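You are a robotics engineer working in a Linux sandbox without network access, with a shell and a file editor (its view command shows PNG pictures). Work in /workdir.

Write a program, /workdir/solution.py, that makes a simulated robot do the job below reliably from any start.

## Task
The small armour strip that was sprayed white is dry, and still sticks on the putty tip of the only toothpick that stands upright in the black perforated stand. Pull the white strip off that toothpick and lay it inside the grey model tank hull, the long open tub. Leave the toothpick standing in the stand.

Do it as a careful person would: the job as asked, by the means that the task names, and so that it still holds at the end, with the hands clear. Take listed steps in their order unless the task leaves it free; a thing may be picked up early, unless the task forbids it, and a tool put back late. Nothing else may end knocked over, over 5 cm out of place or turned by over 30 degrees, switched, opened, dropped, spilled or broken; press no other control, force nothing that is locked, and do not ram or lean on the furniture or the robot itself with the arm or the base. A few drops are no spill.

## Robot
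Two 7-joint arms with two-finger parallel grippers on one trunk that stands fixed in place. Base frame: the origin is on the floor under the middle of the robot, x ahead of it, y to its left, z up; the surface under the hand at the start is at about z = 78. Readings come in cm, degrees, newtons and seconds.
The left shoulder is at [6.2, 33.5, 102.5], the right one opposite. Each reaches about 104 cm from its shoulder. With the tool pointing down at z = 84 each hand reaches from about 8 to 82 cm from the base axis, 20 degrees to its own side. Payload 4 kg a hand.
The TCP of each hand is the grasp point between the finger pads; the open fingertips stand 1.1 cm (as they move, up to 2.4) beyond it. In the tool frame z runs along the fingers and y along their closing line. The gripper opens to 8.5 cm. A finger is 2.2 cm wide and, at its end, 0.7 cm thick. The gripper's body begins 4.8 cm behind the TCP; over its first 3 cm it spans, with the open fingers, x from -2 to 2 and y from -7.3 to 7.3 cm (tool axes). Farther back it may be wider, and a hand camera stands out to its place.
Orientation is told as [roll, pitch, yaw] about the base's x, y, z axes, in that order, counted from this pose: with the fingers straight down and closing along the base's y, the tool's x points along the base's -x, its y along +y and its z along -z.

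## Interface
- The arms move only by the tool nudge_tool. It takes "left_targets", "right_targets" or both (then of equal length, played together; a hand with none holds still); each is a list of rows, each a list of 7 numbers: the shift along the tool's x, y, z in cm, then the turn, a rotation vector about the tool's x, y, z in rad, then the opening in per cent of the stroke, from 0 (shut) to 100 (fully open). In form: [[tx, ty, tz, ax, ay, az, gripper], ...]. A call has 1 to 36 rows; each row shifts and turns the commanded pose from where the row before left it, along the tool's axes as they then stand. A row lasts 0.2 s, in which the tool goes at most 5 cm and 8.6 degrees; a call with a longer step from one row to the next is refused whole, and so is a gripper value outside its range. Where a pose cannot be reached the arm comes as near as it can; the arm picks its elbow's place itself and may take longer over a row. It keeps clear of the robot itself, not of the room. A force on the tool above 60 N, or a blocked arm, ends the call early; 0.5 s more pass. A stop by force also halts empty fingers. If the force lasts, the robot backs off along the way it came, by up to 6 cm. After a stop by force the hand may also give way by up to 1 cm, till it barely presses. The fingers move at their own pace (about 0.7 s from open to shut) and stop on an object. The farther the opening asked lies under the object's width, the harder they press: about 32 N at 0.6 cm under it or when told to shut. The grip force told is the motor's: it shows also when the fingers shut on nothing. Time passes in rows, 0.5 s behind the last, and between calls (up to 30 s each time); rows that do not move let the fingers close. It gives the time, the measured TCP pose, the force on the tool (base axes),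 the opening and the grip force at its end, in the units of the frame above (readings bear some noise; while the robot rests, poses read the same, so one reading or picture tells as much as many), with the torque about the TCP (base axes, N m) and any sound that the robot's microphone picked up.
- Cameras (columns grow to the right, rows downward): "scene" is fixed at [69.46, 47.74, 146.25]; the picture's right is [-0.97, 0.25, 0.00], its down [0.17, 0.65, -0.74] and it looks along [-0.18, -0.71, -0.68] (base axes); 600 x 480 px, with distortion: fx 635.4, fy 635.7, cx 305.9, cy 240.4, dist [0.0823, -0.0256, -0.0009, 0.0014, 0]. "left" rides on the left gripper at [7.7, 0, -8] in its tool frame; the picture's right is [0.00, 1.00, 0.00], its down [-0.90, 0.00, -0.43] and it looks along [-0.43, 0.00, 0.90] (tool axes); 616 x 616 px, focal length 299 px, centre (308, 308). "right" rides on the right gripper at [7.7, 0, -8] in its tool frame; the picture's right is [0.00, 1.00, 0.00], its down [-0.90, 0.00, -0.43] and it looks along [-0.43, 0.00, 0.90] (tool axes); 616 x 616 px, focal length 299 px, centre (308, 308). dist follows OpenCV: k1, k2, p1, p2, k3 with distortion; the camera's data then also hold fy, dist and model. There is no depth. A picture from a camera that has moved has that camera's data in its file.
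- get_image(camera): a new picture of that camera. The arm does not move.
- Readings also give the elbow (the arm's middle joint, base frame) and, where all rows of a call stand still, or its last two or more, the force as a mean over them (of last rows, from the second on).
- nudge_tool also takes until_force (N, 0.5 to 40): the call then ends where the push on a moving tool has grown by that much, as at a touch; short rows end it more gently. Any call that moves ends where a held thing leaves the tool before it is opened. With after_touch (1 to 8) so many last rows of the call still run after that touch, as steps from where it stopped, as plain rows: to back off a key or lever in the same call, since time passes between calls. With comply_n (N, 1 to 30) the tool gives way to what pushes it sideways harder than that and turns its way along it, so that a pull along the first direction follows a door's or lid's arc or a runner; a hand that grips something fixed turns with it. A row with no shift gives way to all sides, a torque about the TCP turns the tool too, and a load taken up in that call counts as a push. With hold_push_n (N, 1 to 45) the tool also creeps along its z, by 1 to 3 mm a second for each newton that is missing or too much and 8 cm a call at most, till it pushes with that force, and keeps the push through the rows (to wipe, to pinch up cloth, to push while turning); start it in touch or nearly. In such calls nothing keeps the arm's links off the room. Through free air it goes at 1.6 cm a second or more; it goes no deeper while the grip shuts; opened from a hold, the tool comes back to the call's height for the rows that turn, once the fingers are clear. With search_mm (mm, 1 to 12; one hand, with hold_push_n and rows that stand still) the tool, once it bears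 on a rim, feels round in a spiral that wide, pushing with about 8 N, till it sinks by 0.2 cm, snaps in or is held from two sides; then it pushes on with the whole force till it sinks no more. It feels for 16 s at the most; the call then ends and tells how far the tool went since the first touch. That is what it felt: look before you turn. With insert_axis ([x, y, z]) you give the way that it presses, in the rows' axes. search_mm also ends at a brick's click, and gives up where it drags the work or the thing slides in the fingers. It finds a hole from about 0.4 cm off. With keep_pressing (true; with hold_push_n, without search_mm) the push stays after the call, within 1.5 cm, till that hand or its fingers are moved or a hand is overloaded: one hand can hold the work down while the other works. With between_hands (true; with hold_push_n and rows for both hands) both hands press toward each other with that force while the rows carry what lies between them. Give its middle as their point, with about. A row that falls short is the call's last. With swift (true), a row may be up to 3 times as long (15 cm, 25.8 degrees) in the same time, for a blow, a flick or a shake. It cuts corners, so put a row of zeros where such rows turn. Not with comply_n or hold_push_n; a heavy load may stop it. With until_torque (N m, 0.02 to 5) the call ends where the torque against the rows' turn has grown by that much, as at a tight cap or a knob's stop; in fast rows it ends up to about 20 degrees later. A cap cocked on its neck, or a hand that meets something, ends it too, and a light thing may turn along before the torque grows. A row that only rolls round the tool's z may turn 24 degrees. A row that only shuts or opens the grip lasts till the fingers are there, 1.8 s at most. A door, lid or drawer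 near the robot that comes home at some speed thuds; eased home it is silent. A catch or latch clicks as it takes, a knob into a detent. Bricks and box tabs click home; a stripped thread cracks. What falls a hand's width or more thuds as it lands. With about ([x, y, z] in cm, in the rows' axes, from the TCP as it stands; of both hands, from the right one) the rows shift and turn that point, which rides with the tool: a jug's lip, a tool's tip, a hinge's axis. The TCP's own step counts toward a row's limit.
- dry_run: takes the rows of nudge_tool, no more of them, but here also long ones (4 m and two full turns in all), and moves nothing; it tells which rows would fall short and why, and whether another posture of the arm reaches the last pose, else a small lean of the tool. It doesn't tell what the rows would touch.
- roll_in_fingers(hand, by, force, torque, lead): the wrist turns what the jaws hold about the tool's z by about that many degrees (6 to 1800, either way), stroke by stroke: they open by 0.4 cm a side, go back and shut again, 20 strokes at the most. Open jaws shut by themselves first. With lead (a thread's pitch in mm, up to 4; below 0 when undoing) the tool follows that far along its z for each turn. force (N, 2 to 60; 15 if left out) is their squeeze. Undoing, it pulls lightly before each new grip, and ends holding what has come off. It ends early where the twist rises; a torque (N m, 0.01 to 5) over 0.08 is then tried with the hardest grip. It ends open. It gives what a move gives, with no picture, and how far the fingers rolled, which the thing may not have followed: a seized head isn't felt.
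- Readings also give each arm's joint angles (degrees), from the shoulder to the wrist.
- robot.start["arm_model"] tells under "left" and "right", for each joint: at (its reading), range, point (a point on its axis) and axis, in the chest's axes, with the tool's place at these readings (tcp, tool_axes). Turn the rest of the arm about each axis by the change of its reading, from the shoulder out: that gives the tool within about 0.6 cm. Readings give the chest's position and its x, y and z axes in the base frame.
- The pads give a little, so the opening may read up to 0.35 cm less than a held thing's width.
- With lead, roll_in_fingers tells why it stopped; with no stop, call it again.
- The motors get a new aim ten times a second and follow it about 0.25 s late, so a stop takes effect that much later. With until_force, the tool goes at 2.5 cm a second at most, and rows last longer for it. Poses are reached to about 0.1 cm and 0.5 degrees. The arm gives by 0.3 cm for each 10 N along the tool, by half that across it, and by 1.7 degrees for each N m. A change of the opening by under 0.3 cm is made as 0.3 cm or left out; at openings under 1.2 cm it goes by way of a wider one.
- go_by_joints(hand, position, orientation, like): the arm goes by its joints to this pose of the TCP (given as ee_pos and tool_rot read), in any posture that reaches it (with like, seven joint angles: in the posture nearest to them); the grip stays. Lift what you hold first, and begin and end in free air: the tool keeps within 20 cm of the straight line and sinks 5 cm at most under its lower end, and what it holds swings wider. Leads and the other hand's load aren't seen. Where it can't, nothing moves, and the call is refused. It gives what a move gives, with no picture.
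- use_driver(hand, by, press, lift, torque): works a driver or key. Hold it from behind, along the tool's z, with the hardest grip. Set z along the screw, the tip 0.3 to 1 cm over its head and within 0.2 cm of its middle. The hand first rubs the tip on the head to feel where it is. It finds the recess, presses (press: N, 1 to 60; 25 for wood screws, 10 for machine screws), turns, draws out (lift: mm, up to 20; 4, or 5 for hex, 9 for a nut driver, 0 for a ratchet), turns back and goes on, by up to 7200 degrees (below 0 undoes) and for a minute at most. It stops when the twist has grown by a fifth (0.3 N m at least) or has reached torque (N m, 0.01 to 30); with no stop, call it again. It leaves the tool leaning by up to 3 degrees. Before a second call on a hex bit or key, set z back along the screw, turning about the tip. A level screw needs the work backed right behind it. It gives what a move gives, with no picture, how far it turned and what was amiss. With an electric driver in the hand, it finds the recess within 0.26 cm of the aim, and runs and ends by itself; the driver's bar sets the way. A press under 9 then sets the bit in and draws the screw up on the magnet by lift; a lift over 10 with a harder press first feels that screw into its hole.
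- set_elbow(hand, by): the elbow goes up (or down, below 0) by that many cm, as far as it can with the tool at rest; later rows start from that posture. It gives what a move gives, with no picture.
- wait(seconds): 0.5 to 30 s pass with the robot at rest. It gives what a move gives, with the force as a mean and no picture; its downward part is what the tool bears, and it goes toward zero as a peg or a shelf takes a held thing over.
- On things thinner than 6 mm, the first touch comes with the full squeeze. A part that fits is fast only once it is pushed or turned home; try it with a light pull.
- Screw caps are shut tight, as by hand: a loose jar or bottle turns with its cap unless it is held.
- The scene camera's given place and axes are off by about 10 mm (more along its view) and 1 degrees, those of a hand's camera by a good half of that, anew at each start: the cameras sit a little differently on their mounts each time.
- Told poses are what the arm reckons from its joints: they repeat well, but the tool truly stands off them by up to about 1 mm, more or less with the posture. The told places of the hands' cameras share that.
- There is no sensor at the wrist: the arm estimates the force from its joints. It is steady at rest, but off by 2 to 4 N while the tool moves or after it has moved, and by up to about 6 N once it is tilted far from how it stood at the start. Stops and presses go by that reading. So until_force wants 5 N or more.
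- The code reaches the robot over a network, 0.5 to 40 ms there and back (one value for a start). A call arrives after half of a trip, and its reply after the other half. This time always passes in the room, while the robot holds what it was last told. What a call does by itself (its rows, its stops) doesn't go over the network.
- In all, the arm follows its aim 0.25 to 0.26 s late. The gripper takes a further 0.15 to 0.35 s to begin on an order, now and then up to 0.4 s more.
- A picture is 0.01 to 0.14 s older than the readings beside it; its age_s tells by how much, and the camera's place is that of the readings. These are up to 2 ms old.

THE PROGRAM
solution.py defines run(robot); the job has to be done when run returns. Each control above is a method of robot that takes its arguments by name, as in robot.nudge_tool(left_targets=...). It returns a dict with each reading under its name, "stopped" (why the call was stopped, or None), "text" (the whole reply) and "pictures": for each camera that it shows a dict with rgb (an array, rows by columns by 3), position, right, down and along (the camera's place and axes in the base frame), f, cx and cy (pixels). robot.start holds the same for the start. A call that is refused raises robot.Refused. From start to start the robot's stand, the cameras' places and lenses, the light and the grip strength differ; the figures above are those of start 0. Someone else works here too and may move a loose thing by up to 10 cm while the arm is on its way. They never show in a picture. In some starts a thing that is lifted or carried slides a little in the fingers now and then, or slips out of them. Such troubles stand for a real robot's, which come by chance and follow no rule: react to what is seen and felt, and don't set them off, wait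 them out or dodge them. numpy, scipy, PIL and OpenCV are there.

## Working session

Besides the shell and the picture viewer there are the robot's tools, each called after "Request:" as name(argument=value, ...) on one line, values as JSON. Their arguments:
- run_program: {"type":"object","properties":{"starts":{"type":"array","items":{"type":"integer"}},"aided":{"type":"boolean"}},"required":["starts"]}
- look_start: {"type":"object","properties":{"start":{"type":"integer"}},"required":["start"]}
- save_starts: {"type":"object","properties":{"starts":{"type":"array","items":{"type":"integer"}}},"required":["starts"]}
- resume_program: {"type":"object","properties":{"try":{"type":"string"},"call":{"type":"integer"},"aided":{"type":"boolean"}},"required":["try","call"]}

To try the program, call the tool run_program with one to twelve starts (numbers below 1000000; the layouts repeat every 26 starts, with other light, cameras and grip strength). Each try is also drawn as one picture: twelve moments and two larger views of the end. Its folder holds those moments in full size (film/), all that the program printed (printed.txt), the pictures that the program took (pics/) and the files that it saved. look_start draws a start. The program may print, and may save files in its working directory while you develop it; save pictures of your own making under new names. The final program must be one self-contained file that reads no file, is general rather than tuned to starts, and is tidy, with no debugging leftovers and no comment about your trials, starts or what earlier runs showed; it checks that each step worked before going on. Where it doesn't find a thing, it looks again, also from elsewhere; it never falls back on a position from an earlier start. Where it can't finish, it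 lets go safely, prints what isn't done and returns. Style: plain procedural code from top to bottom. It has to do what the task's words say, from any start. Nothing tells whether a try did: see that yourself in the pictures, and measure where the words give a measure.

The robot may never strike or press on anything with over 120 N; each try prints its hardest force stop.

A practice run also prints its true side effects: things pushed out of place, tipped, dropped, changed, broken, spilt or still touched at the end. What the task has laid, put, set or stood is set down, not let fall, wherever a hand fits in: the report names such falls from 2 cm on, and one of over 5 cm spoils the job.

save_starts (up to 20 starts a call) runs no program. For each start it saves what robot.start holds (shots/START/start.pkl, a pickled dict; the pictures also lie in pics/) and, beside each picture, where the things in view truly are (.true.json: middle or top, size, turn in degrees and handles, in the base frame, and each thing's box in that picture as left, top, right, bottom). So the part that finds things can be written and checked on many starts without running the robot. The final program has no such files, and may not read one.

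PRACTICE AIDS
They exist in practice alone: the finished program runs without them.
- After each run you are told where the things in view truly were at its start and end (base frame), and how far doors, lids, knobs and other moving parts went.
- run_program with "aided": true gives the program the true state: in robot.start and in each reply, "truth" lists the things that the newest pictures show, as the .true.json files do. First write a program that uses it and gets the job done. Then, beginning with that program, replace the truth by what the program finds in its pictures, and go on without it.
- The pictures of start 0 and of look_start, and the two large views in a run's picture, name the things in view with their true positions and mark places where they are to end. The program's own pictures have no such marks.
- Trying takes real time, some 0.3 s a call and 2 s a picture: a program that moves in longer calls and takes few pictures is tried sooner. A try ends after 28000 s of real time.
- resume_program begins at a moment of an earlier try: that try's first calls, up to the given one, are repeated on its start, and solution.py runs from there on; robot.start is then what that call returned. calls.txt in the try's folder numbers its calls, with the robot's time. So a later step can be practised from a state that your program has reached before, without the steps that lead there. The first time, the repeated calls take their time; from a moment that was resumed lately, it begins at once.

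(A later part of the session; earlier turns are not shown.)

View /workdir/m1.png

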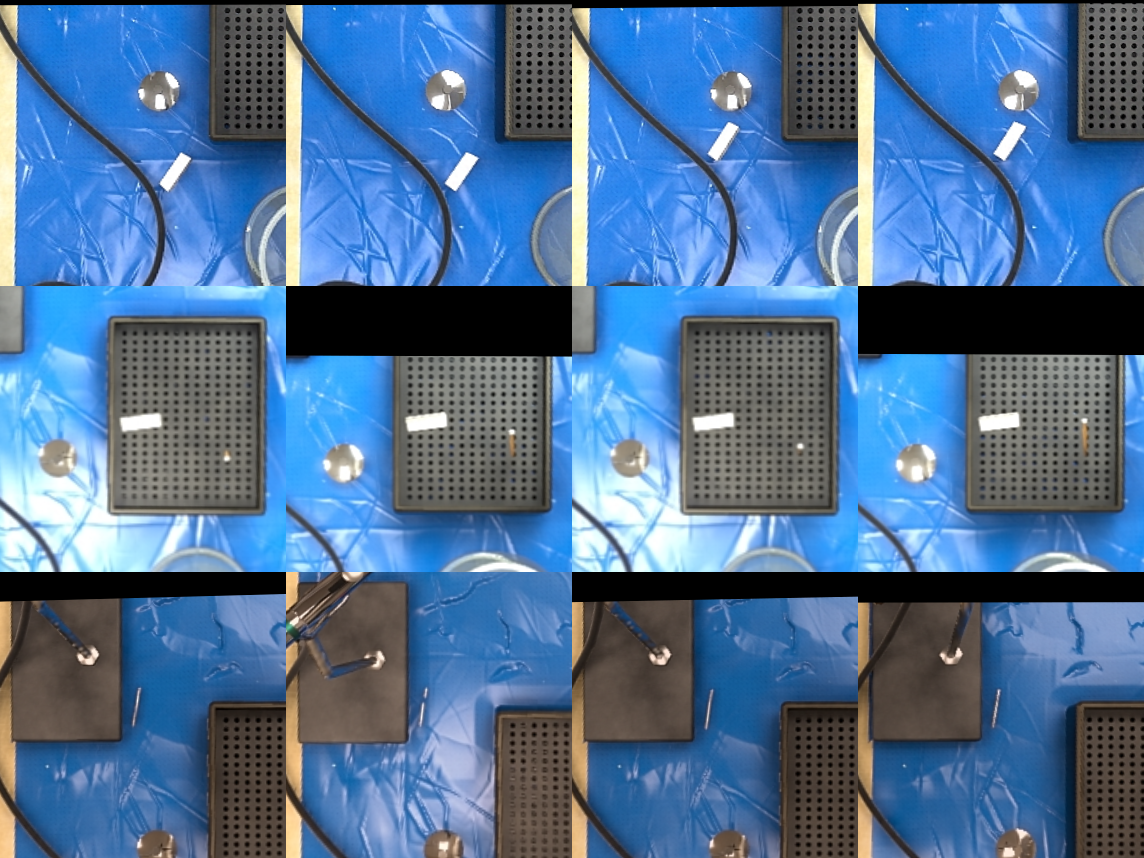

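```bash
cd /workdir && ls && wc -l p1_geo.py p2_see.py p3_do.py && cat p1_geo.py
```

```text
cal.pkl
cal.py
cams.py
dbg.py
dev.py
drop.py
drop2.py
e1.py
e2.py
e3.py
e4.py
e5.py
e6.py
e7.py
e8.py
e9.py
ed.py
exp_drag.py
exp_grip.py
exp_tray.py
exp_wide.py
good_v1.py
good_v2.py
kin.py
lib.py
lint.py
logv.py
m1.png
m2.png
m3.png
m4.png
mk.sh
mont.py
off.py
p1_geo.py
p2_see.py
p3_do.py
pics
pv.py
runs
shots
solution.py
start0
summ.py
summ2.py
t1.py
t10.py
t11.py
t12.py
t13.py
t14.py
t15.py
t16.py
t17.py
t18.py
t19.py
t2.py
t20.py
t21.py
t22.py
t23.py
t24.py
t25.py
t26.py
t27.py
t28.py
t29.py
t3.py
t30.py
t31.py
t32.py
t33.py
t34.py
t35.py
t36.py
t4.py
t5.py
t6.py
t7.py
t8.py
t9.py
v2
v3
v4
v5
views.pkl
vox.py
x1.py
x2.py
x3.py
x4.py
x5.py
x6.py
zoom.py
  120 p1_geo.py
  667 p2_see.py
  519 p3_do.py
 1306 total
"""Pull the white armour strip off its toothpick and lay it inside the model tank hull.

1. Both hand cameras are calibrated on their own finger pads while they scan the table.
2. The right hand takes the strip by its ends, and the left hand pinches the toothpick to keep it in the stand.
3. The right hand pulls the strip off, carries it low round the tall things and sets it down in the hull by touch.
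4. A strip that slips is looked for and picked up again, after a push if the fingers have no room where it lies.
"""
import contextlib
import itertools
import warnings

import cv2
import numpy as np
from scipy.ndimage import label, map_coordinates
from scipy.optimize import least_squares
from scipy.spatial import cKDTree
from scipy.spatial.transform import Rotation

# Lengths are in cm and angles in degrees, in the base frame unless said otherwise.
UP = np.array([0.0, 0.0, 1.0])
TABLE = 78.0
TABLE_MIDDLE = np.array([60.0, -10.0, TABLE])
SHOULDER = {"left": np.array([6.2, 33.5, 102.5]), "right": np.array([6.2, -33.5, 102.5])}
# Joint angles with the elbow out and the wrist free to roll the way that each hand needs.
POSTURE = {"left": [5, 25, -35, 80, 15, 85, 145], "right": [-35, 25, -75, 85, 25, 85, 145]}
WRIST_BEHIND_TCP = 31.0
WRIST_REACH = 71.0
STROKE = 8.5

STRIP_LENGTH, STRIP_WIDTH, LYING_HEIGHT = 2.8, 1.1, 0.4
# The two open tubs: outer size, and the least brightness of their colourless material in a picture.
HULL = dict(length=17.2, width=5.4, height=3.0, brightness=40)
STAND = dict(length=13.7, width=10.9, height=2.3, brightness=-10)
PLATE = TABLE + 1.6  # the stand's perforated plate

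# The TCP's height for looking round, for crossing over tall things and for carrying the strip.
LOOKOUT_HEIGHT, CROSSING_HEIGHT, CARRY_HEIGHT = 106.0, 102.0, 84.9
# Places (x, y) from which each hand scans its side of the table, and its yaw there.
LOOKOUTS = {"left": [(53, 16), (50, 24), (54, 8), (44, 14), (54, 32)],
            "right": [(x, y) for column, x in enumerate((44, 56, 68))
                      for y in (-32, -20.5, -9, 2.5, 14)[::(-1) ** column]]}
LOOKOUT_YAW = {"left": 0, "right": -90}
LEFT_REST = (34, 42)
MIDDLE_YAW = -150  # from which the right wrist can roll the short way to any yaw that is used

GRIP_DEPTH, PINCH_DEPTH = 1.85, 1.7  # how far beyond the TCP the strip and the toothpick are held
SQUEEZED = STRIP_LENGTH - 0.33       # the opening asked for to hold the strip by its ends
PINCH_OPEN = 2.0
TOUCH = 6.0                          # N
ATTEMPTS = 24

# Edges of an open finger pad in the tool frame, y counted from the pad's inner face:
# start, end, a direction towards the brighter side, number of sample points.
PAD_EDGES = [
    ((1.1, 0.175, -2.43), (1.1, 0.175, 0.6), (0, 1, 0), 12),
    ((1.1, 0.69, -2.43), (1.1, 0.69, -0.5), (0, -1, 0), 8),
    ((1.1, 0.3, -2.63), (1.1, 0.57, -2.63), (0, 0, 1), 5),
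    ((1.1, 0.03, 0.8), (1.1, 0.14, 0.8), (0, 0, 1), 3),
    ((0.7, 0.01, 1.09), (-0.8, 0.01, 1.09), (0, 0, 1), 10),
    ((-1.07, 0.01, 0.3), (-1.07, 0.01, -1.6), (-1, 0, 0), 8),
]


class Unfinished(Exception):
    """Raised with the reason why the job cannot go on."""


class OutOfReach(Unfinished):
    """Raised when a hand falls short of a pose."""


class Slipped(Unfinished):
    """Raised when the strip has left the fingers."""


# ---------------------------------------------------------------- geometry

def unit(vector):
    return np.asarray(vector, float) / np.linalg.norm(vector)


def at_level(point, z):
    return np.append(point[:2], z)


def turn(axis, degrees):
    return Rotation.from_rotvec(unit(axis) * np.radians(degrees)).as_matrix()


def tool_axes(roll=0.0, pitch=0.0, yaw=0.0):
    """The tool's axes, as columns, for an orientation as the robot tells it."""
    return Rotation.from_euler("xyz", [roll, pitch, yaw], degrees=True).as_matrix() @ np.diag([-1.0, 1.0, -1.0])


def frame(z, x):
    """Axes with this z, and with an x as near to the given one as can be."""
    z = unit(z)
    x = unit(x - z * (x @ z))
    return np.column_stack([x, np.cross(z, x), z])


def overreach(hand, position, axes):
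    return max(np.linalg.norm(position - WRIST_BEHIND_TCP * axes[:, 2] - SHOULDER[hand]) - WRIST_REACH, 0.0)


def in_reach(hand, position, axes):
    return overreach(hand, position, axes) == 0


def leaned(hand, position, axes):
    """The axes, leaned towards the shoulder just as far as the reach demands."""
    hinge = np.cross(UP, SHOULDER[hand] - position)
    options = Rotation.from_rotvec(np.outer(np.radians(range(0, 60, 2)), unit(hinge))).as_matrix() @ axes
    return next((option for option in options if in_reach(hand, position, option)), options[-1])


def fingertip(gap):
    """How far the fingertips stand beyond the TCP at this opening."""
    return np.interp(gap, [0.0, 2.8, 4.5, 6.5, STROKE], [2.4, 2.35, 2.17, 1.75, 1.1])
```

```bash
cd /workdir && cat p2_see.py
```

```text
# ---------------------------------------------------------------- cameras

def project(view, points):
    local = (np.asarray(points, float) - view["eye"]) @ view["axes"]
    return local[..., :2] / np.maximum(local[..., 2:], 1e-3) * view["f"] + view["centre"]


def ray(view, pixels):
    directions = np.insert((pixels - view["centre"]) / view["f"], 2, 1.0, axis=-1) @ view["axes"].T
    return directions / np.linalg.norm(directions, axis=-1, keepdims=True)


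def at_height(view, pixels, z):
    directions = ray(view, pixels)
    return view["eye"] + directions * (z - view["eye"][2]) / directions[..., 2:]


def pixels_per_cm(view, point):
    return view["f"] / ((point - view["eye"]) @ view["axes"][:, 2])


def sample(image, pixels):
    return map_coordinates(image, [pixels[..., 1], pixels[..., 0]], order=1, mode="nearest")


def plane(around, radius, step, z):
    """A level, square grid of points."""
    offsets = np.arange(-radius, radius, step)
    return np.stack(np.broadcast_arrays(around[0] + offsets, around[1] + offsets[:, None], z), -1)


def laid_flat(view, image, points):
    """What an image of this view holds at each point of a grid; zero outside it."""
    return cv2.remap(image, project(view, points).astype(np.float32), None, cv2.INTER_LINEAR)


def nearest(views, point, count):
    return sorted(views, key=lambda view: np.linalg.norm(view["tool"][0] - point))[:count]


def mounted(view, mount):
    """The view with its camera placed by a mount, which is a place and axes in the tool frame."""
    position, axes = view["tool"]
    return dict(view, eye=position + axes @ mount[0], axes=axes @ mount[1])


def pad_points(view):
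    """Points on the open pads' edges in the tool frame, and each edge's normal in the view, to its brighter side."""
    points, normals = [], []
    for side, (start, end, brighter, count) in itertools.product((-1, 1), PAD_EDGES):
        edge = (np.linspace(start, end, count) + [0, view["gap"] / 2, 0]) * [1, side, 1]
        a, b, c = project(view, [edge[0], edge[-1], edge[0] + np.multiply(brighter, [0.1, 0.1 * side, 0.1])])
        normal = unit([b[1] - a[1], a[0] - b[0]])
        points.extend(edge)
        normals.extend([normal * np.sign(normal @ (c - a))] * count)
    return np.array(points), np.array(normals)


def fit_mount(views):
    """Find the camera's true mount from the open finger pads; None if they don't fit.

    The pictures are averaged, which keeps the pads sharp and fades what lies behind them. For each of several
    rolls of the camera, the best shift is searched for and refined; the fit with the clearest edges is taken.
    """
    first = views[0]
    position, axes = first["tool"]
    told_eye, told_axes = axes.T @ (first["eye"] - position), axes.T @ first["axes"]

    def camera(change):
        return dict(first, eye=told_eye + change[:3], axes=told_axes @ Rotation.from_rotvec(change[3:]).as_matrix())

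    def contrast(image, pixels, width):
        return sample(image, pixels + width * normals) - sample(image, pixels - width * normals)

    def misses(change):
        return ((project(camera(change), points) - found) * normals).sum(1)

    points, normals = pad_points(camera(np.zeros(6)))
    log_grey = np.mean([np.log(view["rgb"] + 12.0).mean(2) for view in views], 0)
    soft, sharp = cv2.GaussianBlur(log_grey, (0, 0), 1.2), cv2.GaussianBlur(np.exp(log_grey), (0, 0), 0.7)
    across, along = np.arange(-1.8, 1.81, 0.1), np.arange(-3.3, 3.31, 0.15)
    shifts = np.stack(np.meshgrid(across, across, along), -1).reshape(-1, 1, 3)
    fits = []
    for roll in np.radians(np.linspace(-1.5, 1.5, 5)):
        change = np.array([0, 0, 0, 0, 0, roll])
        scores = np.clip(contrast(soft, project(camera(change), points - shifts), 2.0), -0.3, 0.4).mean(1)
        change[:3] = shifts[scores.argmax(), 0]
        for width in (4.0, 3.0, 2.0):
            pixels = project(camera(change), points) + np.arange(-width, width + 0.01, 0.1)[:, None, None] * normals
            found = pixels[contrast(sharp, pixels, 0.8).argmax(0), np.arange(len(points))]
            change = least_squares(lambda trial: np.r_[misses(trial) / 0.3, trial[:3] / 0.5, trial[3:] / 0.006],
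                                   change, loss="soft_l1").x
        clear = (contrast(soft, project(camera(change), points), 2.0) > 0.1) & (abs(misses(change)) < 1.0)
        fits.append((clear.mean(), camera(change)))
    share, best = max(fits, key=lambda fit: fit[0])
    return (best["eye"], best["axes"]) if share > 0.85 else None


def clear_of_hand(view):
    """A mask of the pixels that the hand's own fingers and body don't cover."""
    position, axes = view["tool"]
    half, tip = view["gap"] / 2, fingertip(view["gap"])
    mask = np.ones(view["rgb"].shape[:2], np.uint8)
    boxes = [(2.2, -7.3, 7.3, -7.5, -5.5)]
    for side in (-1, 1):
        boxes.append((1.2, side * (half - 0.1), side * (half + 1.3), tip - 4.5, tip + 0.1))
        boxes.append((1.7, side * (half - 0.1), side * (half + 2.8), -7.5, tip - 3.9))
        boxes.append((1.5, side * (half + 1.0), side * (half + 4.5), -7.5, tip - 6.5))
    for x, y0, y1, z0, z1 in boxes:
        corners = np.array(list(itertools.product((-x, x), (y0, y1), (z0, z1))))
        cv2.fillConvexPoly(mask, cv2.convexHull(project(view, position + corners @ axes.T).astype(np.int32)), 0)
    return mask


# ---------------------------------------------------------------- finding things

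def white_blobs(view):
    """The outlines of all small, oblong, white patches that stand out from their surroundings."""
    if "blobs" in view:
        return view["blobs"]
    rgb = cv2.GaussianBlur(view["rgb"].astype(np.float32), (0, 0), 0.6)
    white, brightest = rgb.min(2), rgb.max(2)
    blobs = []
    for level in range(50, 250, 10):
        for contour in cv2.findContours((white > level).astype(np.uint8), cv2.RETR_LIST, cv2.CHAIN_APPROX_NONE)[0]:
            if not 20 < len(contour) < 300 or cv2.contourArea(contour, True) > 0:
                continue
            middle, sides, _ = cv2.minAreaRect(contour)
            short, long = np.sort(sides) + 1
            if not 1.4 < long / short < 8 or cv2.contourArea(contour) < 0.68 * sides[0] * sides[1]:
                continue
            outline = contour[:, 0].astype(float)
            outward = (outline - middle) / np.maximum(np.linalg.norm(outline - middle, axis=1, keepdims=True), 1e-6)
            inner = (outline + 2 * np.array(middle)) / 3
            inside, around = np.median(sample(white, inner)), np.median(sample(white, outline + 6 * outward))
            if inside < around + 20 or inside < 0.7 * np.median(sample(brightest, inner)):
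                continue
            off_middle = abs((level - around) / (inside - around) - 0.45)
            if off_middle < 0.3:
                blobs.append(dict(outline=outline, middle=np.array(middle), length=long, off_middle=off_middle))
    kept = []
    for blob in sorted(blobs, key=lambda blob: blob["off_middle"]):
        if all(np.linalg.norm(blob["middle"] - other["middle"]) > 0.25 * blob["length"] for other in kept):
            kept.append(blob)
    view["blobs"] = kept
    return kept


def blob_near(view, point, tolerance):
    """The white blob of the strip's size that is seen nearest to a point, or None."""
    scale = pixels_per_cm(view, point)
    pixel = project(view, point)
    near = [blob for blob in white_blobs(view) if np.linalg.norm(blob["middle"] - pixel) < tolerance * scale
            and 0.55 < blob["length"] / scale / STRIP_LENGTH < 1.5]
    return min(near, key=lambda blob: np.linalg.norm(blob["middle"] - pixel), default=None)


def meeting_point(sightings):
    """The point nearest to the sight lines of some (view, blob) pairs, and its greatest distance from them."""
    across = [np.eye(3) - np.outer(*[ray(view, blob["middle"])] * 2) for view, blob in sightings]
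    eyes = [view["eye"] for view, _ in sightings]
    point = np.linalg.lstsq(sum(across), sum(a @ eye for a, eye in zip(across, eyes)), rcond=None)[0]
    return point, max(np.linalg.norm(a @ (point - eye)) for a, eye in zip(across, eyes))


def fit_strip(sightings):
    """Fit a short bar to the outlines in two or more (view, blob) pairs."""
    angles = np.linspace(0, 2 * np.pi, 24, endpoint=False)
    circle = np.column_stack([np.cos(angles), np.sin(angles)])
    extents = [(blob["outline"] @ circle.T).max(0) + 0.4 for _, blob in sightings]

    def misses(bar):
        section = bar[6] * circle @ frame(bar[3:6], UP)[:, :2].T
        corners = bar[:3] + np.vstack([section + bar[3:6], section - bar[3:6]])
        return np.concatenate([((project(view, corners) @ circle.T).max(0) - extent)
                               * np.linalg.norm(bar[:3] - view["eye"]) / view["f"]
                               for (view, _), extent in zip(sightings, extents)])

    centre = meeting_point(sightings)[0]
    view, blob = sightings[0]
    lengthwise = np.linalg.svd(blob["outline"] - blob["middle"], full_matrices=False)[2][0]
    half = unit(at_height(view, blob["middle"] + lengthwise, centre[2]) - at_height(view, blob["middle"], centre[2]))
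    bar = least_squares(misses, np.r_[centre, half * STRIP_LENGTH / 2, 0.4]).x
    return dict(centre=bar[:3], axis=unit(bar[3:6]), length=2 * np.linalg.norm(bar[3:6]), width=2 * abs(bar[6]),
                misfit=np.sqrt(np.mean(misses(bar) ** 2)))


def is_strip(bar):
    return (abs(bar["length"] - STRIP_LENGTH) < 0.5 and 0.4 < bar["width"] < 1.2 and abs(bar["axis"][2]) < 0.6
            and bar["misfit"] < 0.15)


def white_bars(views):
    """White things of the strip's shape, held up as on a toothpick, that two views agree on; the best fit first."""
    bars = []
    for first, second in itertools.combinations(views, 2):
        if np.linalg.norm(first["eye"] - second["eye"]) < 6:
            continue
        for one, other in itertools.product(white_blobs(first), white_blobs(second)):
            sightings = [(first, one), (second, other)]
            point, miss = meeting_point(sightings)
            if miss > 0.25 or not PLATE + 3 < point[2] < TABLE + 12:
                continue
            if all(1.5 < blob["length"] / pixels_per_cm(view, point) < 5 for view, blob in sightings):
                bars.append(fit_strip(sightings))
    return sorted(filter(is_strip, bars), key=lambda bar: bar["misfit"])


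def is_over_stand(views, point):
    """Whether some view shows a dark, colourless plate with a regular grid of holes near under the point."""
    plate = plane(point, 3.2, 0.1, PLATE)
    frequency = np.hypot(*np.meshgrid(*[np.fft.fftfreq(len(plate), 0.1)] * 2))
    for view in views:
        rgb = laid_flat(view, view["rgb"], plate).astype(np.float32)
        dark = (rgb.max(2) < 190) & (np.ptp(rgb, axis=2) < 0.3 * rgb.max(2) + 8)
        dark &= laid_flat(view, clear_of_hand(view), plate) > 0
        if dark.mean() < 0.5:
            continue
        grey = np.log(rgb.mean(2) + 10)
        texture = np.clip(grey - cv2.medianBlur(grey, 5), -0.3, 0.3) * dark
        spectrum = abs(np.fft.fft2(texture * np.outer(*[np.hanning(len(plate))] * 2)))
        if spectrum[(frequency > 1.2) & (frequency < 2.5)].max() > 28:
            return True
    return False


def raised_strip(views):
    """The strip on its toothpick over the stand, found in three views in a row, measured in the nearest; or None."""
    for three in zip(views, views[1:], views[2:]):
        for bar in white_bars(three):
            if is_over_stand(three, bar["centre"]):
                closer = white_bars(nearest(views, bar["centre"], 3))
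                return next((other for other in closer if np.linalg.norm(other["centre"] - bar["centre"]) < 1.5), bar)
    return None


def toothpick_plane(view, top, foot, slack):
    """The normal of the plane through the camera and a thin brown line near top-foot; None if there is none."""
    rgb = cv2.GaussianBlur(view["rgb"].astype(np.float32), (0, 0), 1.2)
    brown = np.clip((rgb[..., 0] - rgb[..., 2]) / (rgb[..., 0] + rgb[..., 2] + 20), 0, None)
    a, b = project(view, [top, foot])
    across = unit([b[1] - a[1], a[0] - b[0]])
    scale = pixels_per_cm(view, top)
    shifts = np.arange(-slack * scale, slack * scale, 0.5)
    shift_a, shift_b = (grid.reshape(-1, 1, 1) for grid in np.meshgrid(shifts, shifts))
    share = np.linspace(0, 1, 25)[:, None]
    pixels = (a + shift_a * across) * (1 - share) + (b + shift_b * across) * share
    beside = (0.15 * scale + 2.5) * across
    ridge = sample(brown, pixels) - np.maximum(sample(brown, pixels + beside), sample(brown, pixels - beside))
    score = np.clip(ridge, 0, None).mean(1)
    if score.max() < 0.04:
        return None
    line = pixels[score.argmax()]
    return unit(np.cross(ray(view, line[0]), ray(view, line[-1])))


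def fit_toothpick(views, strip):
    """The toothpick under the strip, from two views: its top, its foot on the plate and its upward direction."""
    centre = strip["centre"]
    up = unit(UP - strip["axis"] * strip["axis"][2])
    foot = centre - up * (centre[2] - PLATE) / up[2]
    normals = [toothpick_plane(view, centre - up, foot, 1.8) for view in views]
    if any(normal is None for normal in normals):
        return None
    direction = unit(np.cross(*normals))
    direction *= np.sign(direction[2])
    distances = [normal @ view["eye"] for normal, view in zip(normals, views)]
    top = np.linalg.solve([*normals, direction], [*distances, direction @ centre])
    if direction[2] < np.cos(np.radians(30)) or np.linalg.norm(top - centre) > STRIP_LENGTH / 2:
        return None
    return dict(top=top, foot=top - direction * (top[2] - PLATE) / direction[2], up=direction)


def newly_white(view, bare):
    """How surely (0 to 1) each pixel is white and, exposure aside, was darker in an earlier view from there."""
    rows, columns = np.indices(view["rgb"].shape[:2])
    table = at_height(view, np.stack([columns, rows], -1), TABLE)
    now = cv2.GaussianBlur(view["rgb"], (0, 0), 0.6)
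    before = laid_flat(bare, cv2.GaussianBlur(bare["rgb"], (0, 0), 0.6).min(2), table)
    gain = 100 * np.log((now.min(2) + 20.0) / (before + 20.0))
    usual_gain = cv2.medianBlur(np.clip(gain + 128, 0, 255).astype(np.uint8), 41) - 128.0
    brighter = 100 * np.log((now.min(2) + 20.0) / (cv2.dilate(before, None) + 20.0)) - usual_gain
    white = np.clip((now.min(2) - 115.0) / 50, 0, 1) * (now.min(2) > 0.65 * now.max(2))
    return (np.clip((brighter - 4) / 8, 0, 1) * white * (before > 0) * clear_of_hand(view)).astype(np.float32)


def small_patch(masked_views, around, radius, step, heights, ruled_out=()):
    """The points of the small, lone patch that the most masks agree on at some height; None if under three do."""
    best, best_score = None, 0.0
    for z in heights:
        points = plane(around, radius, step, z)
        votes = sum(laid_flat(view, mask, points) for view, mask in masked_views)
        for spot in ruled_out:
            votes *= np.linalg.norm((points - spot)[..., :2], axis=2) > 2.0
< truncated lines 296-406 >
...  flat = laid_flat(view, np.log(view["rgb"] + np.float32(50)), table)
        flat[laid_flat(view, cv2.erode(clear_of_hand(view), None, borderValue=0), table) == 0] = np.nan
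        flats.append(flat)
    with warnings.catch_warnings():
        warnings.simplefilter("ignore")
        return flats, np.nanmedian(flats, 0)


def low_things(bare_views, around):
    """Points on the outlines of what lies near a place and looks like neither the blue sheet nor the ground there."""
    table = plane(around, 16, 0.2, TABLE + 0.3)
    common = top_views(bare_views, table)[1]
    sheet = common[..., 2] - common[..., 0] > np.interp(common[..., 2], np.log([200, 280]), [0.35, 0.14])
    here = np.linalg.norm(table[..., :2] - around[:2], axis=2) < 0.6
    unlike = abs(common - np.median(common[here], 0)).max(2) > (0.0 if sheet[here].all() else 0.25)
    things = (unlike & ~sheet).astype(np.uint8)
    outlines = table[things > cv2.erode(things, None)]
    return np.vstack([outlines, outlines[::2] + 0.7 * UP])


def tall_things(views):
    """Points of whatever stands higher than the tubs, from a grid of views.

    Laid flat on the table, the views agree wherever they show the table. A point in the air is
    taken as filled if nearly every view departs from the common picture where it looks through that point.
    """
    air = np.array([plane(TABLE_MIDDLE, 40, 0.6, z) for z in np.arange(TABLE + 4, CROSSING_HEIGHT - 2, 0.6)])
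    table = plane(TABLE_MIDDLE, 62, 0.25, TABLE + 0.5)
    smoothed = [dict(view, rgb=cv2.morphologyEx(view["rgb"], cv2.MORPH_CLOSE, np.ones((6, 6)))) for view in views]
    flats, common = top_views(smoothed, table)
    low, high = cv2.erode(common, None), cv2.dilate(common, None)

    votes, count = 0, 0
    for view, flat in zip(views, flats):
        blue_mat = flat[..., 2] - flat[..., 0] > 0.35
        departs = cv2.dilate(((np.maximum(flat - high, low - flat).max(2) > 0.15) & ~blue_mat).astype(np.uint8), None)
        eye = view["eye"]
        behind = eye[:2] + (air[..., :2] - eye[:2]) * (eye[2] - TABLE - 0.5) / (eye[2] - air[..., 2:])
        cells = np.moveaxis((behind - table[0, 0, :2]) / 0.25, -1, 0)[::-1]
        votes = votes + map_coordinates(departs, cells, order=0)
        count = count + map_coordinates(np.isfinite(flat[..., 0]).astype(np.uint8), cells, order=0)
    lumps = label((count >= 4) & (votes >= 0.75 * count), np.ones((3, 3, 3)))[0]
    weights = np.where(air[..., 2] < TABLE + 9, 5, 1)  # small lumps are chance, all the more where they float high
    return air[(lumps > 0) & (np.bincount(lumps.ravel(), weights.ravel())[lumps] >= 60)]


# ---------------------------------------------------------------- planning the right hand's poses near the table
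# Obstacles are rows of x, y, z and the room to be left round that point.

def with_margin(points, margin):
    return np.column_stack([points, np.full(len(points), margin)])


def hand_parts(opening):
    """The hand as boxes in the tool frame: their middles in x, half sizes in x and y, roundings and front ends."""
    tip = fingertip(opening)
    return np.transpose([(0, 1.1, opening / 2 + 0.7, 0, tip),        # pads
                         (0, 1.7, opening / 2 + 3.0, 0, tip - 4.0),  # links
                         (0, 2.0, opening / 4 + 4.7, 0, -4.0),       # knuckles
                         (0, 2.0, 6.6, 0, -5.5),                     # body
                         (0, 0, 0, 4.7, -7.8),                       # wrist
                         (7, 4.0, 3.5, 0, -5.5)])                    # camera


def room_left(obstacles, position, axes, opening):
    """The room that the hand leaves to each obstacle on its way, along its z, to a pose."""
    middle, half_x, half_y, rounding, front = hand_parts(opening)
    x, y, z = ((obstacles[:, :3] - position) @ axes).T[..., None]
    beside = np.hypot(np.maximum(abs(x - middle) - half_x, 0), np.maximum(abs(y) - half_y, 0)) - rounding
    return np.maximum(beside, z - front).min(1) - obstacles[:, 3]


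def clearance(obstacles, position, axes, opening):
    """The least room left to any obstacle, or between the gripper's body and the table."""
    middle, half_x, half_y, rounding, front = hand_parts(opening)[:, 2:]
    rise_x, rise_y, rise_z = axes[2]
    sag = (half_x + rounding) * abs(rise_x) + (half_y + rounding) * abs(rise_y)
    lowest = position[2] + middle * rise_x + front * rise_z - sag
    return room_left(obstacles, position, axes, opening).min(initial=lowest.min() - TABLE - 2)


def upright_axes(closing):
    """The axes of the upright hand that close along this direction, as far as the wrist's range allows."""
    sides = np.cross(closing, UP), np.cross(UP, closing)
    return [frame(-UP, side) for side in sides if -100 < np.degrees(np.arctan2(side[1], side[0])) < 160]


def is_new(spot, tried):
    return all(np.linalg.norm(spot - other) > 0.3 for other in tried)


def floor_grip(strip, obstacles, tried):
    """The best pose, not tried before, that has the pads down at the floor beside a lying strip's ends; or None.

    The hand may lean, and the pads may be off the strip's middle, as long as the edges of both come low enough there.
    The upright hand may be a little askew.
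    """
    floor = strip["centre"] - LYING_HEIGHT / 2 * UP
    opening = STRIP_LENGTH + 1.1 + max(STRIP_LENGTH - strip["length"], 0.0)
    leaning, askew = list(itertools.product([0], (0, 2, -2), range(-20, 37, 4))), [(12, 0, 0), (-12, 0, 0)]
    angles = sorted(leaning + askew, key=np.linalg.norm)
    rotations = Rotation.from_euler("ZXY", angles, degrees=True).as_matrix()
    costs = np.abs(angles) @ (0.04, 0.15, 0.005)
    best = dict(score=-np.inf)
    for (rotation, cost), upright in itertools.product(zip(rotations, costs), upright_axes(strip["axis"])):
        axes = upright @ rotation
        if not in_reach("right", floor + 3 * UP - fingertip(opening) * axes[:, 2], axes):
            continue
        slope = (STRIP_LENGTH + 0.7) * abs(axes[2, 1])
        for shift in (0.0, 0.3, -0.3, 0.55, -0.55, 0.75, -0.75, 0.9, -0.9):
            edge_height = shift * axes[2, 0] + 1.1 * abs(axes[2, 0])
            off_middle = abs(shift) + STRIP_LENGTH / 2 * abs(axes[:, 0] @ strip["axis"])
            drawback = cost + shift ** 2 + 4 * edge_height
            if edge_height + slope < 0.22 and off_middle < 0.95 and 1 - drawback > best["score"]:
                position = floor + (edge_height + slope / 2) * UP - axes @ (shift, 0, fingertip(opening))
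                room = clearance(obstacles, position, axes, opening)
                score = min(room, 1) - drawback
                if room > 0 and score > best["score"] and is_new(position, tried):
                    best = dict(position=position, axes=axes, opening=opening, score=score)
    return best if "axes" in best else None


def ease_of_grip(floor, axis, obstacles):
    """A measure of the room and the reach that the hand would have for a strip lying like this; about 1 at best."""
    opening, eases = STRIP_LENGTH + 1.1, []
    for upright, lean in itertools.product(upright_axes(axis), (0, 8, -8)):
        axes = turn(axis, lean) @ upright
        position = floor - fingertip(opening) * axes[:, 2]
        room = min(clearance(obstacles, position, axes, opening), 0.8)
        eases.append(room - (room < 0) - 0.2 * overreach("right", position + 5 * UP, axes) - 0.02 * abs(lean))
    return max(eases) + 0.05 * np.linalg.norm(obstacles[:, :2] - floor[:2], axis=1).min(initial=5.0)


def simulate_pushes(strip, fronts, forward):
    """The strip's places and headings while the shut pads slide against it without friction, for many pushes at once.

    Points and directions on the floor are complex numbers; fronts has the middles of the pads' front edges by step.
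    """
    corners = np.array([[1 + 1j], [1 - 1j], [-1 - 1j], [-1 + 1j]])
    spread = (STRIP_LENGTH ** 2 + STRIP_WIDTH ** 2) / 12
    place, heading, states = complex(*strip["centre"][:2]), complex(*strip["axis"][:2]), []
    for front in fronts:
        boxes = [(front - 0.7 * forward, forward, 0.7, 1.1), (place, heading, STRIP_LENGTH / 2, STRIP_WIDTH / 2)]
        for sign in (1, -1):
            (middle, direction, half_x, half_y), (other_middle, other_direction, other_x, other_y) = boxes[::sign]
            points = other_middle + other_direction * (corners.real * other_x + 1j * corners.imag * other_y)
            local = (points - middle) / direction
            depth_x, depth_y = half_x - abs(local.real), half_y - abs(local.imag)
            normal = sign * direction * np.where(depth_x < depth_y, np.sign(local.real), 1j * np.sign(local.imag))
            lever = (np.conj(points - place) * normal).imag
            shove = np.maximum(np.minimum(depth_x, depth_y), 0) / (1 + lever ** 2 / spread)
            place, heading = place + (shove * normal).sum(0), heading * np.exp(1j * (shove * lever).sum(0) / spread)
        states.append((place, heading))
    return np.moveaxis(states, 1, 0)


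def pushing_poses(start, end, obstacles):
    """Axes and two places for the TCP with which the shut pads sweep the floor from start to end; or None.

    A slight lean ahead is best, since it keeps the pads from riding up on the strip.
    """
    forward = unit(end - start)
    leans = sorted(itertools.product(range(-10, 36, 5), (0, 4, -4, 8, -8)),
                   key=lambda lean: abs(lean[0] - 10) + 3 * abs(lean[1]))
    for (ahead, sideways), upright in itertools.product(leans, upright_axes(forward)):
        axes = turn(np.cross(UP, forward), ahead) @ turn(forward, sideways) @ upright
        corners = np.array(list(itertools.product((-1.0, 1.0), (-0.7, 0.7), [fingertip(0)]))) @ axes.T
        offset = corners[np.argsort(corners @ forward)[2:]].mean(0)
        places = np.linspace(start, end, int(np.linalg.norm(end - start)) + 2) - at_level(offset, corners[:, 2].min())
        if all(in_reach("right", place + 3 * UP, axes) and clearance(obstacles, place, axes, 0.0) > 0
               for place in places):
            return dict(start=places[0], end=places[-1], axes=axes, spot=start)
    return None


def floor_push(strip, obstacles, tried):
    """The straight push that best brings a lying strip towards an easy grip, from a spot not tried before; or None."""
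    floor = strip["centre"] - LYING_HEIGHT / 2 * UP
    angles, offsets = (grid.ravel() for grid in np.meshgrid(np.radians(range(0, 360, 15)), np.arange(-2.0, 2.1, 0.5)))
    forward = complex(*strip["axis"][:2]) * np.exp(1j * angles)
    fronts = complex(*floor[:2]) + forward * (np.arange(-2.5, 13, 0.05)[:, None] + 1j * offsets)
    places, headings = simulate_pushes(strip, fronts, forward)
    spines = places[..., None] + headings[..., None] * np.linspace(-1, 1, 5)
    low = cKDTree(obstacles[obstacles[:, 2] < floor[2] + 1.5, :2])
    rooms = np.minimum(low.query(np.stack([spines.real, spines.imag], -1))[0].min(2), 0.9)

    def point(number, z):
        return np.array([number.real, number.imag, z])

    options, present_ease = [], ease_of_grip(floor, strip["axis"], obstacles)
    for k, contact in enumerate((places != places[0]).argmax(0)):
        start = point(fronts[contact - 10, k], floor[2])
        if not contact or not is_new(start, tried):
            continue
        for distance in (1.0, 2.0, 3.5, 5.5, 8.0, 11.0):
            step = contact + int(distance / 0.05)
            if rooms[:step, k].min() < rooms[0, k] - 0.1:
                break
            ease = ease_of_grip(point(places[step, k], floor[2]), point(headings[step, k], 0.0), obstacles)
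            gain = ease - present_ease - 0.02 * distance - 0.05 * abs(offsets[k])
            options.append((gain, start, point(fronts[step, k], floor[2])))
            if places[step, k] == places[-1, k]:
                break
    options.sort(key=lambda option: -option[0])
    pushes = (pushing_poses(start, end, obstacles) for gain, start, end in options if gain > 0)
    return next(filter(None, pushes), None)


def laying_pose(hull):
    """The most upright pose that holds the strip lengthwise at the hull's floor, a little short of its middle."""
    along = hull["axis"] * np.sign(hull["axis"] @ (hull["centre"] - SHOULDER["right"]))
    across = unit(np.cross(along, UP))
    across *= np.sign(across[0] + across[1])
    leans = sorted(itertools.product(range(-34, 35, 2), repeat=2), key=lambda lean: lean[0] ** 2 + 3 * lean[1] ** 2)
    for sideways, lengthwise in leans:
        axes = turn(np.cross(across, UP), sideways) @ turn(across, lengthwise) @ frame(-UP, across)
        position = hull["centre"] - 1.5 * along + 1.6 * UP - 1.4 * axes[:, 2]
        if in_reach("right", at_level(position, CARRY_HEIGHT + 1), axes):
            return position, axes
    raise Unfinished("the hull is out of the right hand's reach")


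def route_cost(poses, obstacles):
    """The length of straight moves through the poses, more where the hand nears something, infinite if it touches."""
    cost = 0.0
    for (start, start_axes), (end, end_axes) in zip(poses, poses[1:]):
        rotation = Rotation.from_matrix(start_axes.T @ end_axes).as_rotvec()
        length = np.linalg.norm(end - start)
        count = int(length / 2 + 6 * np.linalg.norm(rotation)) + 1
        for share in np.arange(1, count + 1) / count:
            axes = start_axes @ Rotation.from_rotvec(share * rotation).as_matrix()
            room = clearance(obstacles, start + share * (end - start), axes, STRIP_LENGTH)
            if room < 0:
                return np.inf
            cost += length / count + 2 * max(1.8 - room, 0) ** 2
    return cost


def carrying_route(start, goal, obstacles):
    """Poses that lead from one pose to another, by one bend, as low over the table as the obstacles allow."""
    def length(bend):
        return np.linalg.norm(bend - start[0][:2]) + np.linalg.norm(bend - goal[0][:2])

    def route(bend, bend_axes, height):
        places = [at_level(start[0], max(start[0][2], height)), at_level(bend, height), at_level(goal[0], height)]
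        orientations = start[1], bend_axes, goal[1]
        poses = [(place, leaned("right", place, axes)) for place, axes in zip(places, orientations)] + [goal]
        return [pose for pose, before in zip(poses, [start] + poses) if np.linalg.norm(pose[0] - before[0]) > 0.3]

    obstacles = obstacles[room_left(obstacles, *start, STRIP_LENGTH) > 0.3]  # nothing can be where the hand is
    bends = sorted(plane((start[0] + goal[0]) / 2, 18, 3, TABLE)[..., :2].reshape(-1, 2), key=length)
    for height in (CARRY_HEIGHT, CARRY_HEIGHT + 4, CARRY_HEIGHT + 10):
        best, least = None, np.inf
        for bend, bend_axes in itertools.product(bends, (start[1], goal[1])):
            if length(bend) < least:
                poses = route(bend, bend_axes, height)
                cost = route_cost([start] + poses, obstacles)
                if cost < least:
                    best, least = poses, cost
        if best:
            return best
    return route(bends[0], goal[1], CROSSING_HEIGHT)
```

```bash
cd /workdir && sed -n 290,410p p2_see.py
```

```text
    best, best_score = None, 0.0
    for z in heights:
        points = plane(around, radius, step, z)
        votes = sum(laid_flat(view, mask, points) for view, mask in masked_views)
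        for spot in ruled_out:
            votes *= np.linalg.norm((points - spot)[..., :2], axis=2) > 2.0
        weight = votes ** 2 * (votes > 2.2)
        inner, outer = (cv2.boxFilter(weight, -1, (int(size / step) | 1,) * 2, normalize=False) for size in (3.4, 6.0))
        _, score, _, (column, row) = cv2.minMaxLoc(inner - 2 * (outer - inner))
        if score > best_score + 1:
            middle = points[row, column]
            votes *= abs(points - middle).max(2) < 1.8
            best, best_score = points[votes > max(2.2, 0.5 * votes.max())], score
    return best


def lying_strip(views, bare_views, around, hull):
    """The fallen strip near a place, or None.

    It is a newly white patch of the strip's size, else a smaller one, since the sheet's wrinkles may hide a part.
    The shine on the hull's walls doesn't count.
    """
    masked = [(view, newly_white(view, bare)) for view, bare in zip(views, bare_views)]
    ruled_out, part = [], None
    for _ in range(4):
        rough = small_patch(masked, around, 30, 0.15, (TABLE + 0.3, TABLE + 0.8, PLATE - 0.2), ruled_out)
        if rough is None:
            break
        masked.sort(key=lambda pair: np.linalg.norm(pair[0]["eye"] - rough.mean(0)))
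        patch = small_patch(masked[:9], rough.mean(0), 3.5, 0.05, np.arange(TABLE + 0.2, PLATE + 1, 0.1), ruled_out)
        ruled_out.append(rough.mean(0))
        if patch is None or patch[0, 2] > TABLE + 1.3 and is_inside(hull, patch, -1.0).any():
            continue
        corners = cv2.boxPoints(cv2.minAreaRect(patch[:, :2].astype(np.float32)))
        sides = sorted([corners[0] - corners[1], corners[2] - corners[1]], key=np.linalg.norm)
        width, length = np.linalg.norm(sides, axis=1)
        if 0.6 < length < STRIP_LENGTH + 0.5 and width < STRIP_WIDTH + 0.55:
            height = patch[0, 2] if patch[0, 2] > TABLE + 0.75 else TABLE + LYING_HEIGHT / 2
            strip = dict(centre=at_level(corners.mean(0), height), axis=at_level(sides[1] / length, 0.0), length=length)
            if length > STRIP_LENGTH - 0.5 and width > STRIP_WIDTH - 0.5:
                return strip
            part = part or strip
    return part


def find_tub(tub, views, around, radius):
    """The tub as a colourless rectangle within radius of a point, with its middle and lengthwise direction; or None.

    Only the tub's own plan is colourless both in a top view at the rim's height and in one at the table's.
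    """
    step, length, width = 0.15, tub["length"], tub["width"]
    table = plane(around, radius + length / 2 + 2, step, TABLE)
    size = table.shape[:2]
    total, count = np.zeros(size, np.float32), np.zeros(size, np.float32)
    for view in views:
        rgb = cv2.GaussianBlur(view["rgb"].astype(np.float32), (0, 0), 0.7)
        grey = np.minimum((rgb.min(2) / (rgb.max(2) + 1) - 0.62) / 0.08, (rgb.max(2) - tub["brightness"]) / 10)
        seen, value = 1, 1
        for height in (0.4, tub["height"]):
            seen = seen * laid_flat(view, clear_of_hand(view), table + height * UP)
            value = np.minimum(value, laid_flat(view, np.clip(grey, -1, 1), table + height * UP))
        total += seen * value
        count += seen
    layers = np.dstack([total / np.maximum(count, 1), count > 0])
    near = (np.linalg.norm(table[..., :2] - around[:2], axis=2) < radius).astype(np.uint8)

    def match(angle):
        matrix = cv2.getRotationMatrix2D((size[0] / 2, size[1] / 2), angle, 1)
        turned = cv2.warpAffine(layers, matrix, size)

        def greyness(long, wide, along=0.0, across=0.0):
            box, shift = (int(long / step) | 1, int(wide / step) | 1), (round(across / step), round(along / step))
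            mean = cv2.boxFilter(turned, -1, box, borderType=cv2.BORDER_CONSTANT)
            return np.roll(mean[..., 0] / np.maximum(mean[..., 1], 0.6), shift, (0, 1))

        sides = [greyness(length, 1.2, across=sign * (width / 2 + 0.6)) for sign in (-1, 1)]
        ends = [greyness(1.2, width, along=sign * (length / 2 + 0.6)) for sign in (-1, 1)]
        scores = greyness(length, width) - 0.4 * np.maximum(*sides) - 0.2 * sum(sides) - 0.1 * sum(ends)
        _, score, _, spot = cv2.minMaxLoc(scores, near)
        return (score, angle, *cv2.invertAffineTransform(matrix) @ [*spot, 1])

    angle = max(match(angle) for angle in range(0, 180, 5))[1]
    score, angle, *spot = max(match(angle + change) for change in np.arange(-3, 3.1, 0.5))
    if score < 1.15:
        return None
    return dict(tub, centre=table[0, 0] + np.append(spot, 0.0) * step, axis=turn(UP, angle)[:, 0])


def is_inside(tub, points, margin=0.25):
    offsets = (points - tub["centre"]) @ frame(UP, tub["axis"])[:, :2]
    return (abs(offsets) < np.array([tub["length"], tub["width"]]) / 2 - margin).all(-1)


def spots_in_hull(view, hull):
    """Where the view shows something white of the strip's size on the hull's floor, short of the shiny engine."""
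    spots, floor = [], dict(hull, length=0.55 * hull["length"])
    for blob in white_blobs(view):
        outline = at_height(view, blob["outline"], TABLE + 0.7)
        width, length = sorted(cv2.minAreaRect(outline[:, :2].astype(np.float32))[1])
        if abs(length - STRIP_LENGTH) < 0.5 and abs(width - STRIP_WIDTH) < 0.6 and is_inside(floor, outline.mean(0)):
            spots.append(outline.mean(0))
    return spots


def wall_points(tub):
    half = np.array([tub["length"], tub["width"]]) / 2 - 0.1
    corners = half * [(1, 1), (-1, 1), (-1, -1), (1, -1)]
    outline = np.linspace(corners, np.roll(corners, 1, 0), 40).reshape(-1, 2)
    plan = tub["centre"] + outline @ frame(UP, tub["axis"])[:, :2].T
    return np.vstack([plan + height * UP for height in np.arange(tub["height"], 0.5, -0.8)])


def top_views(views, table):
    """The logarithms of each view's colours on a grid, NaN where it doesn't show it, and their median."""
    flats = []
    for view in views:
        flat = laid_flat(view, np.log(view["rgb"] + np.float32(50)), table)
        flat[laid_flat(view, cv2.erode(clear_of_hand(view), None, borderValue=0), table) == 0] = np.nan
        flats.append(flat)
    with warnings.catch_warnings():
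        warnings.simplefilter("ignore")
```

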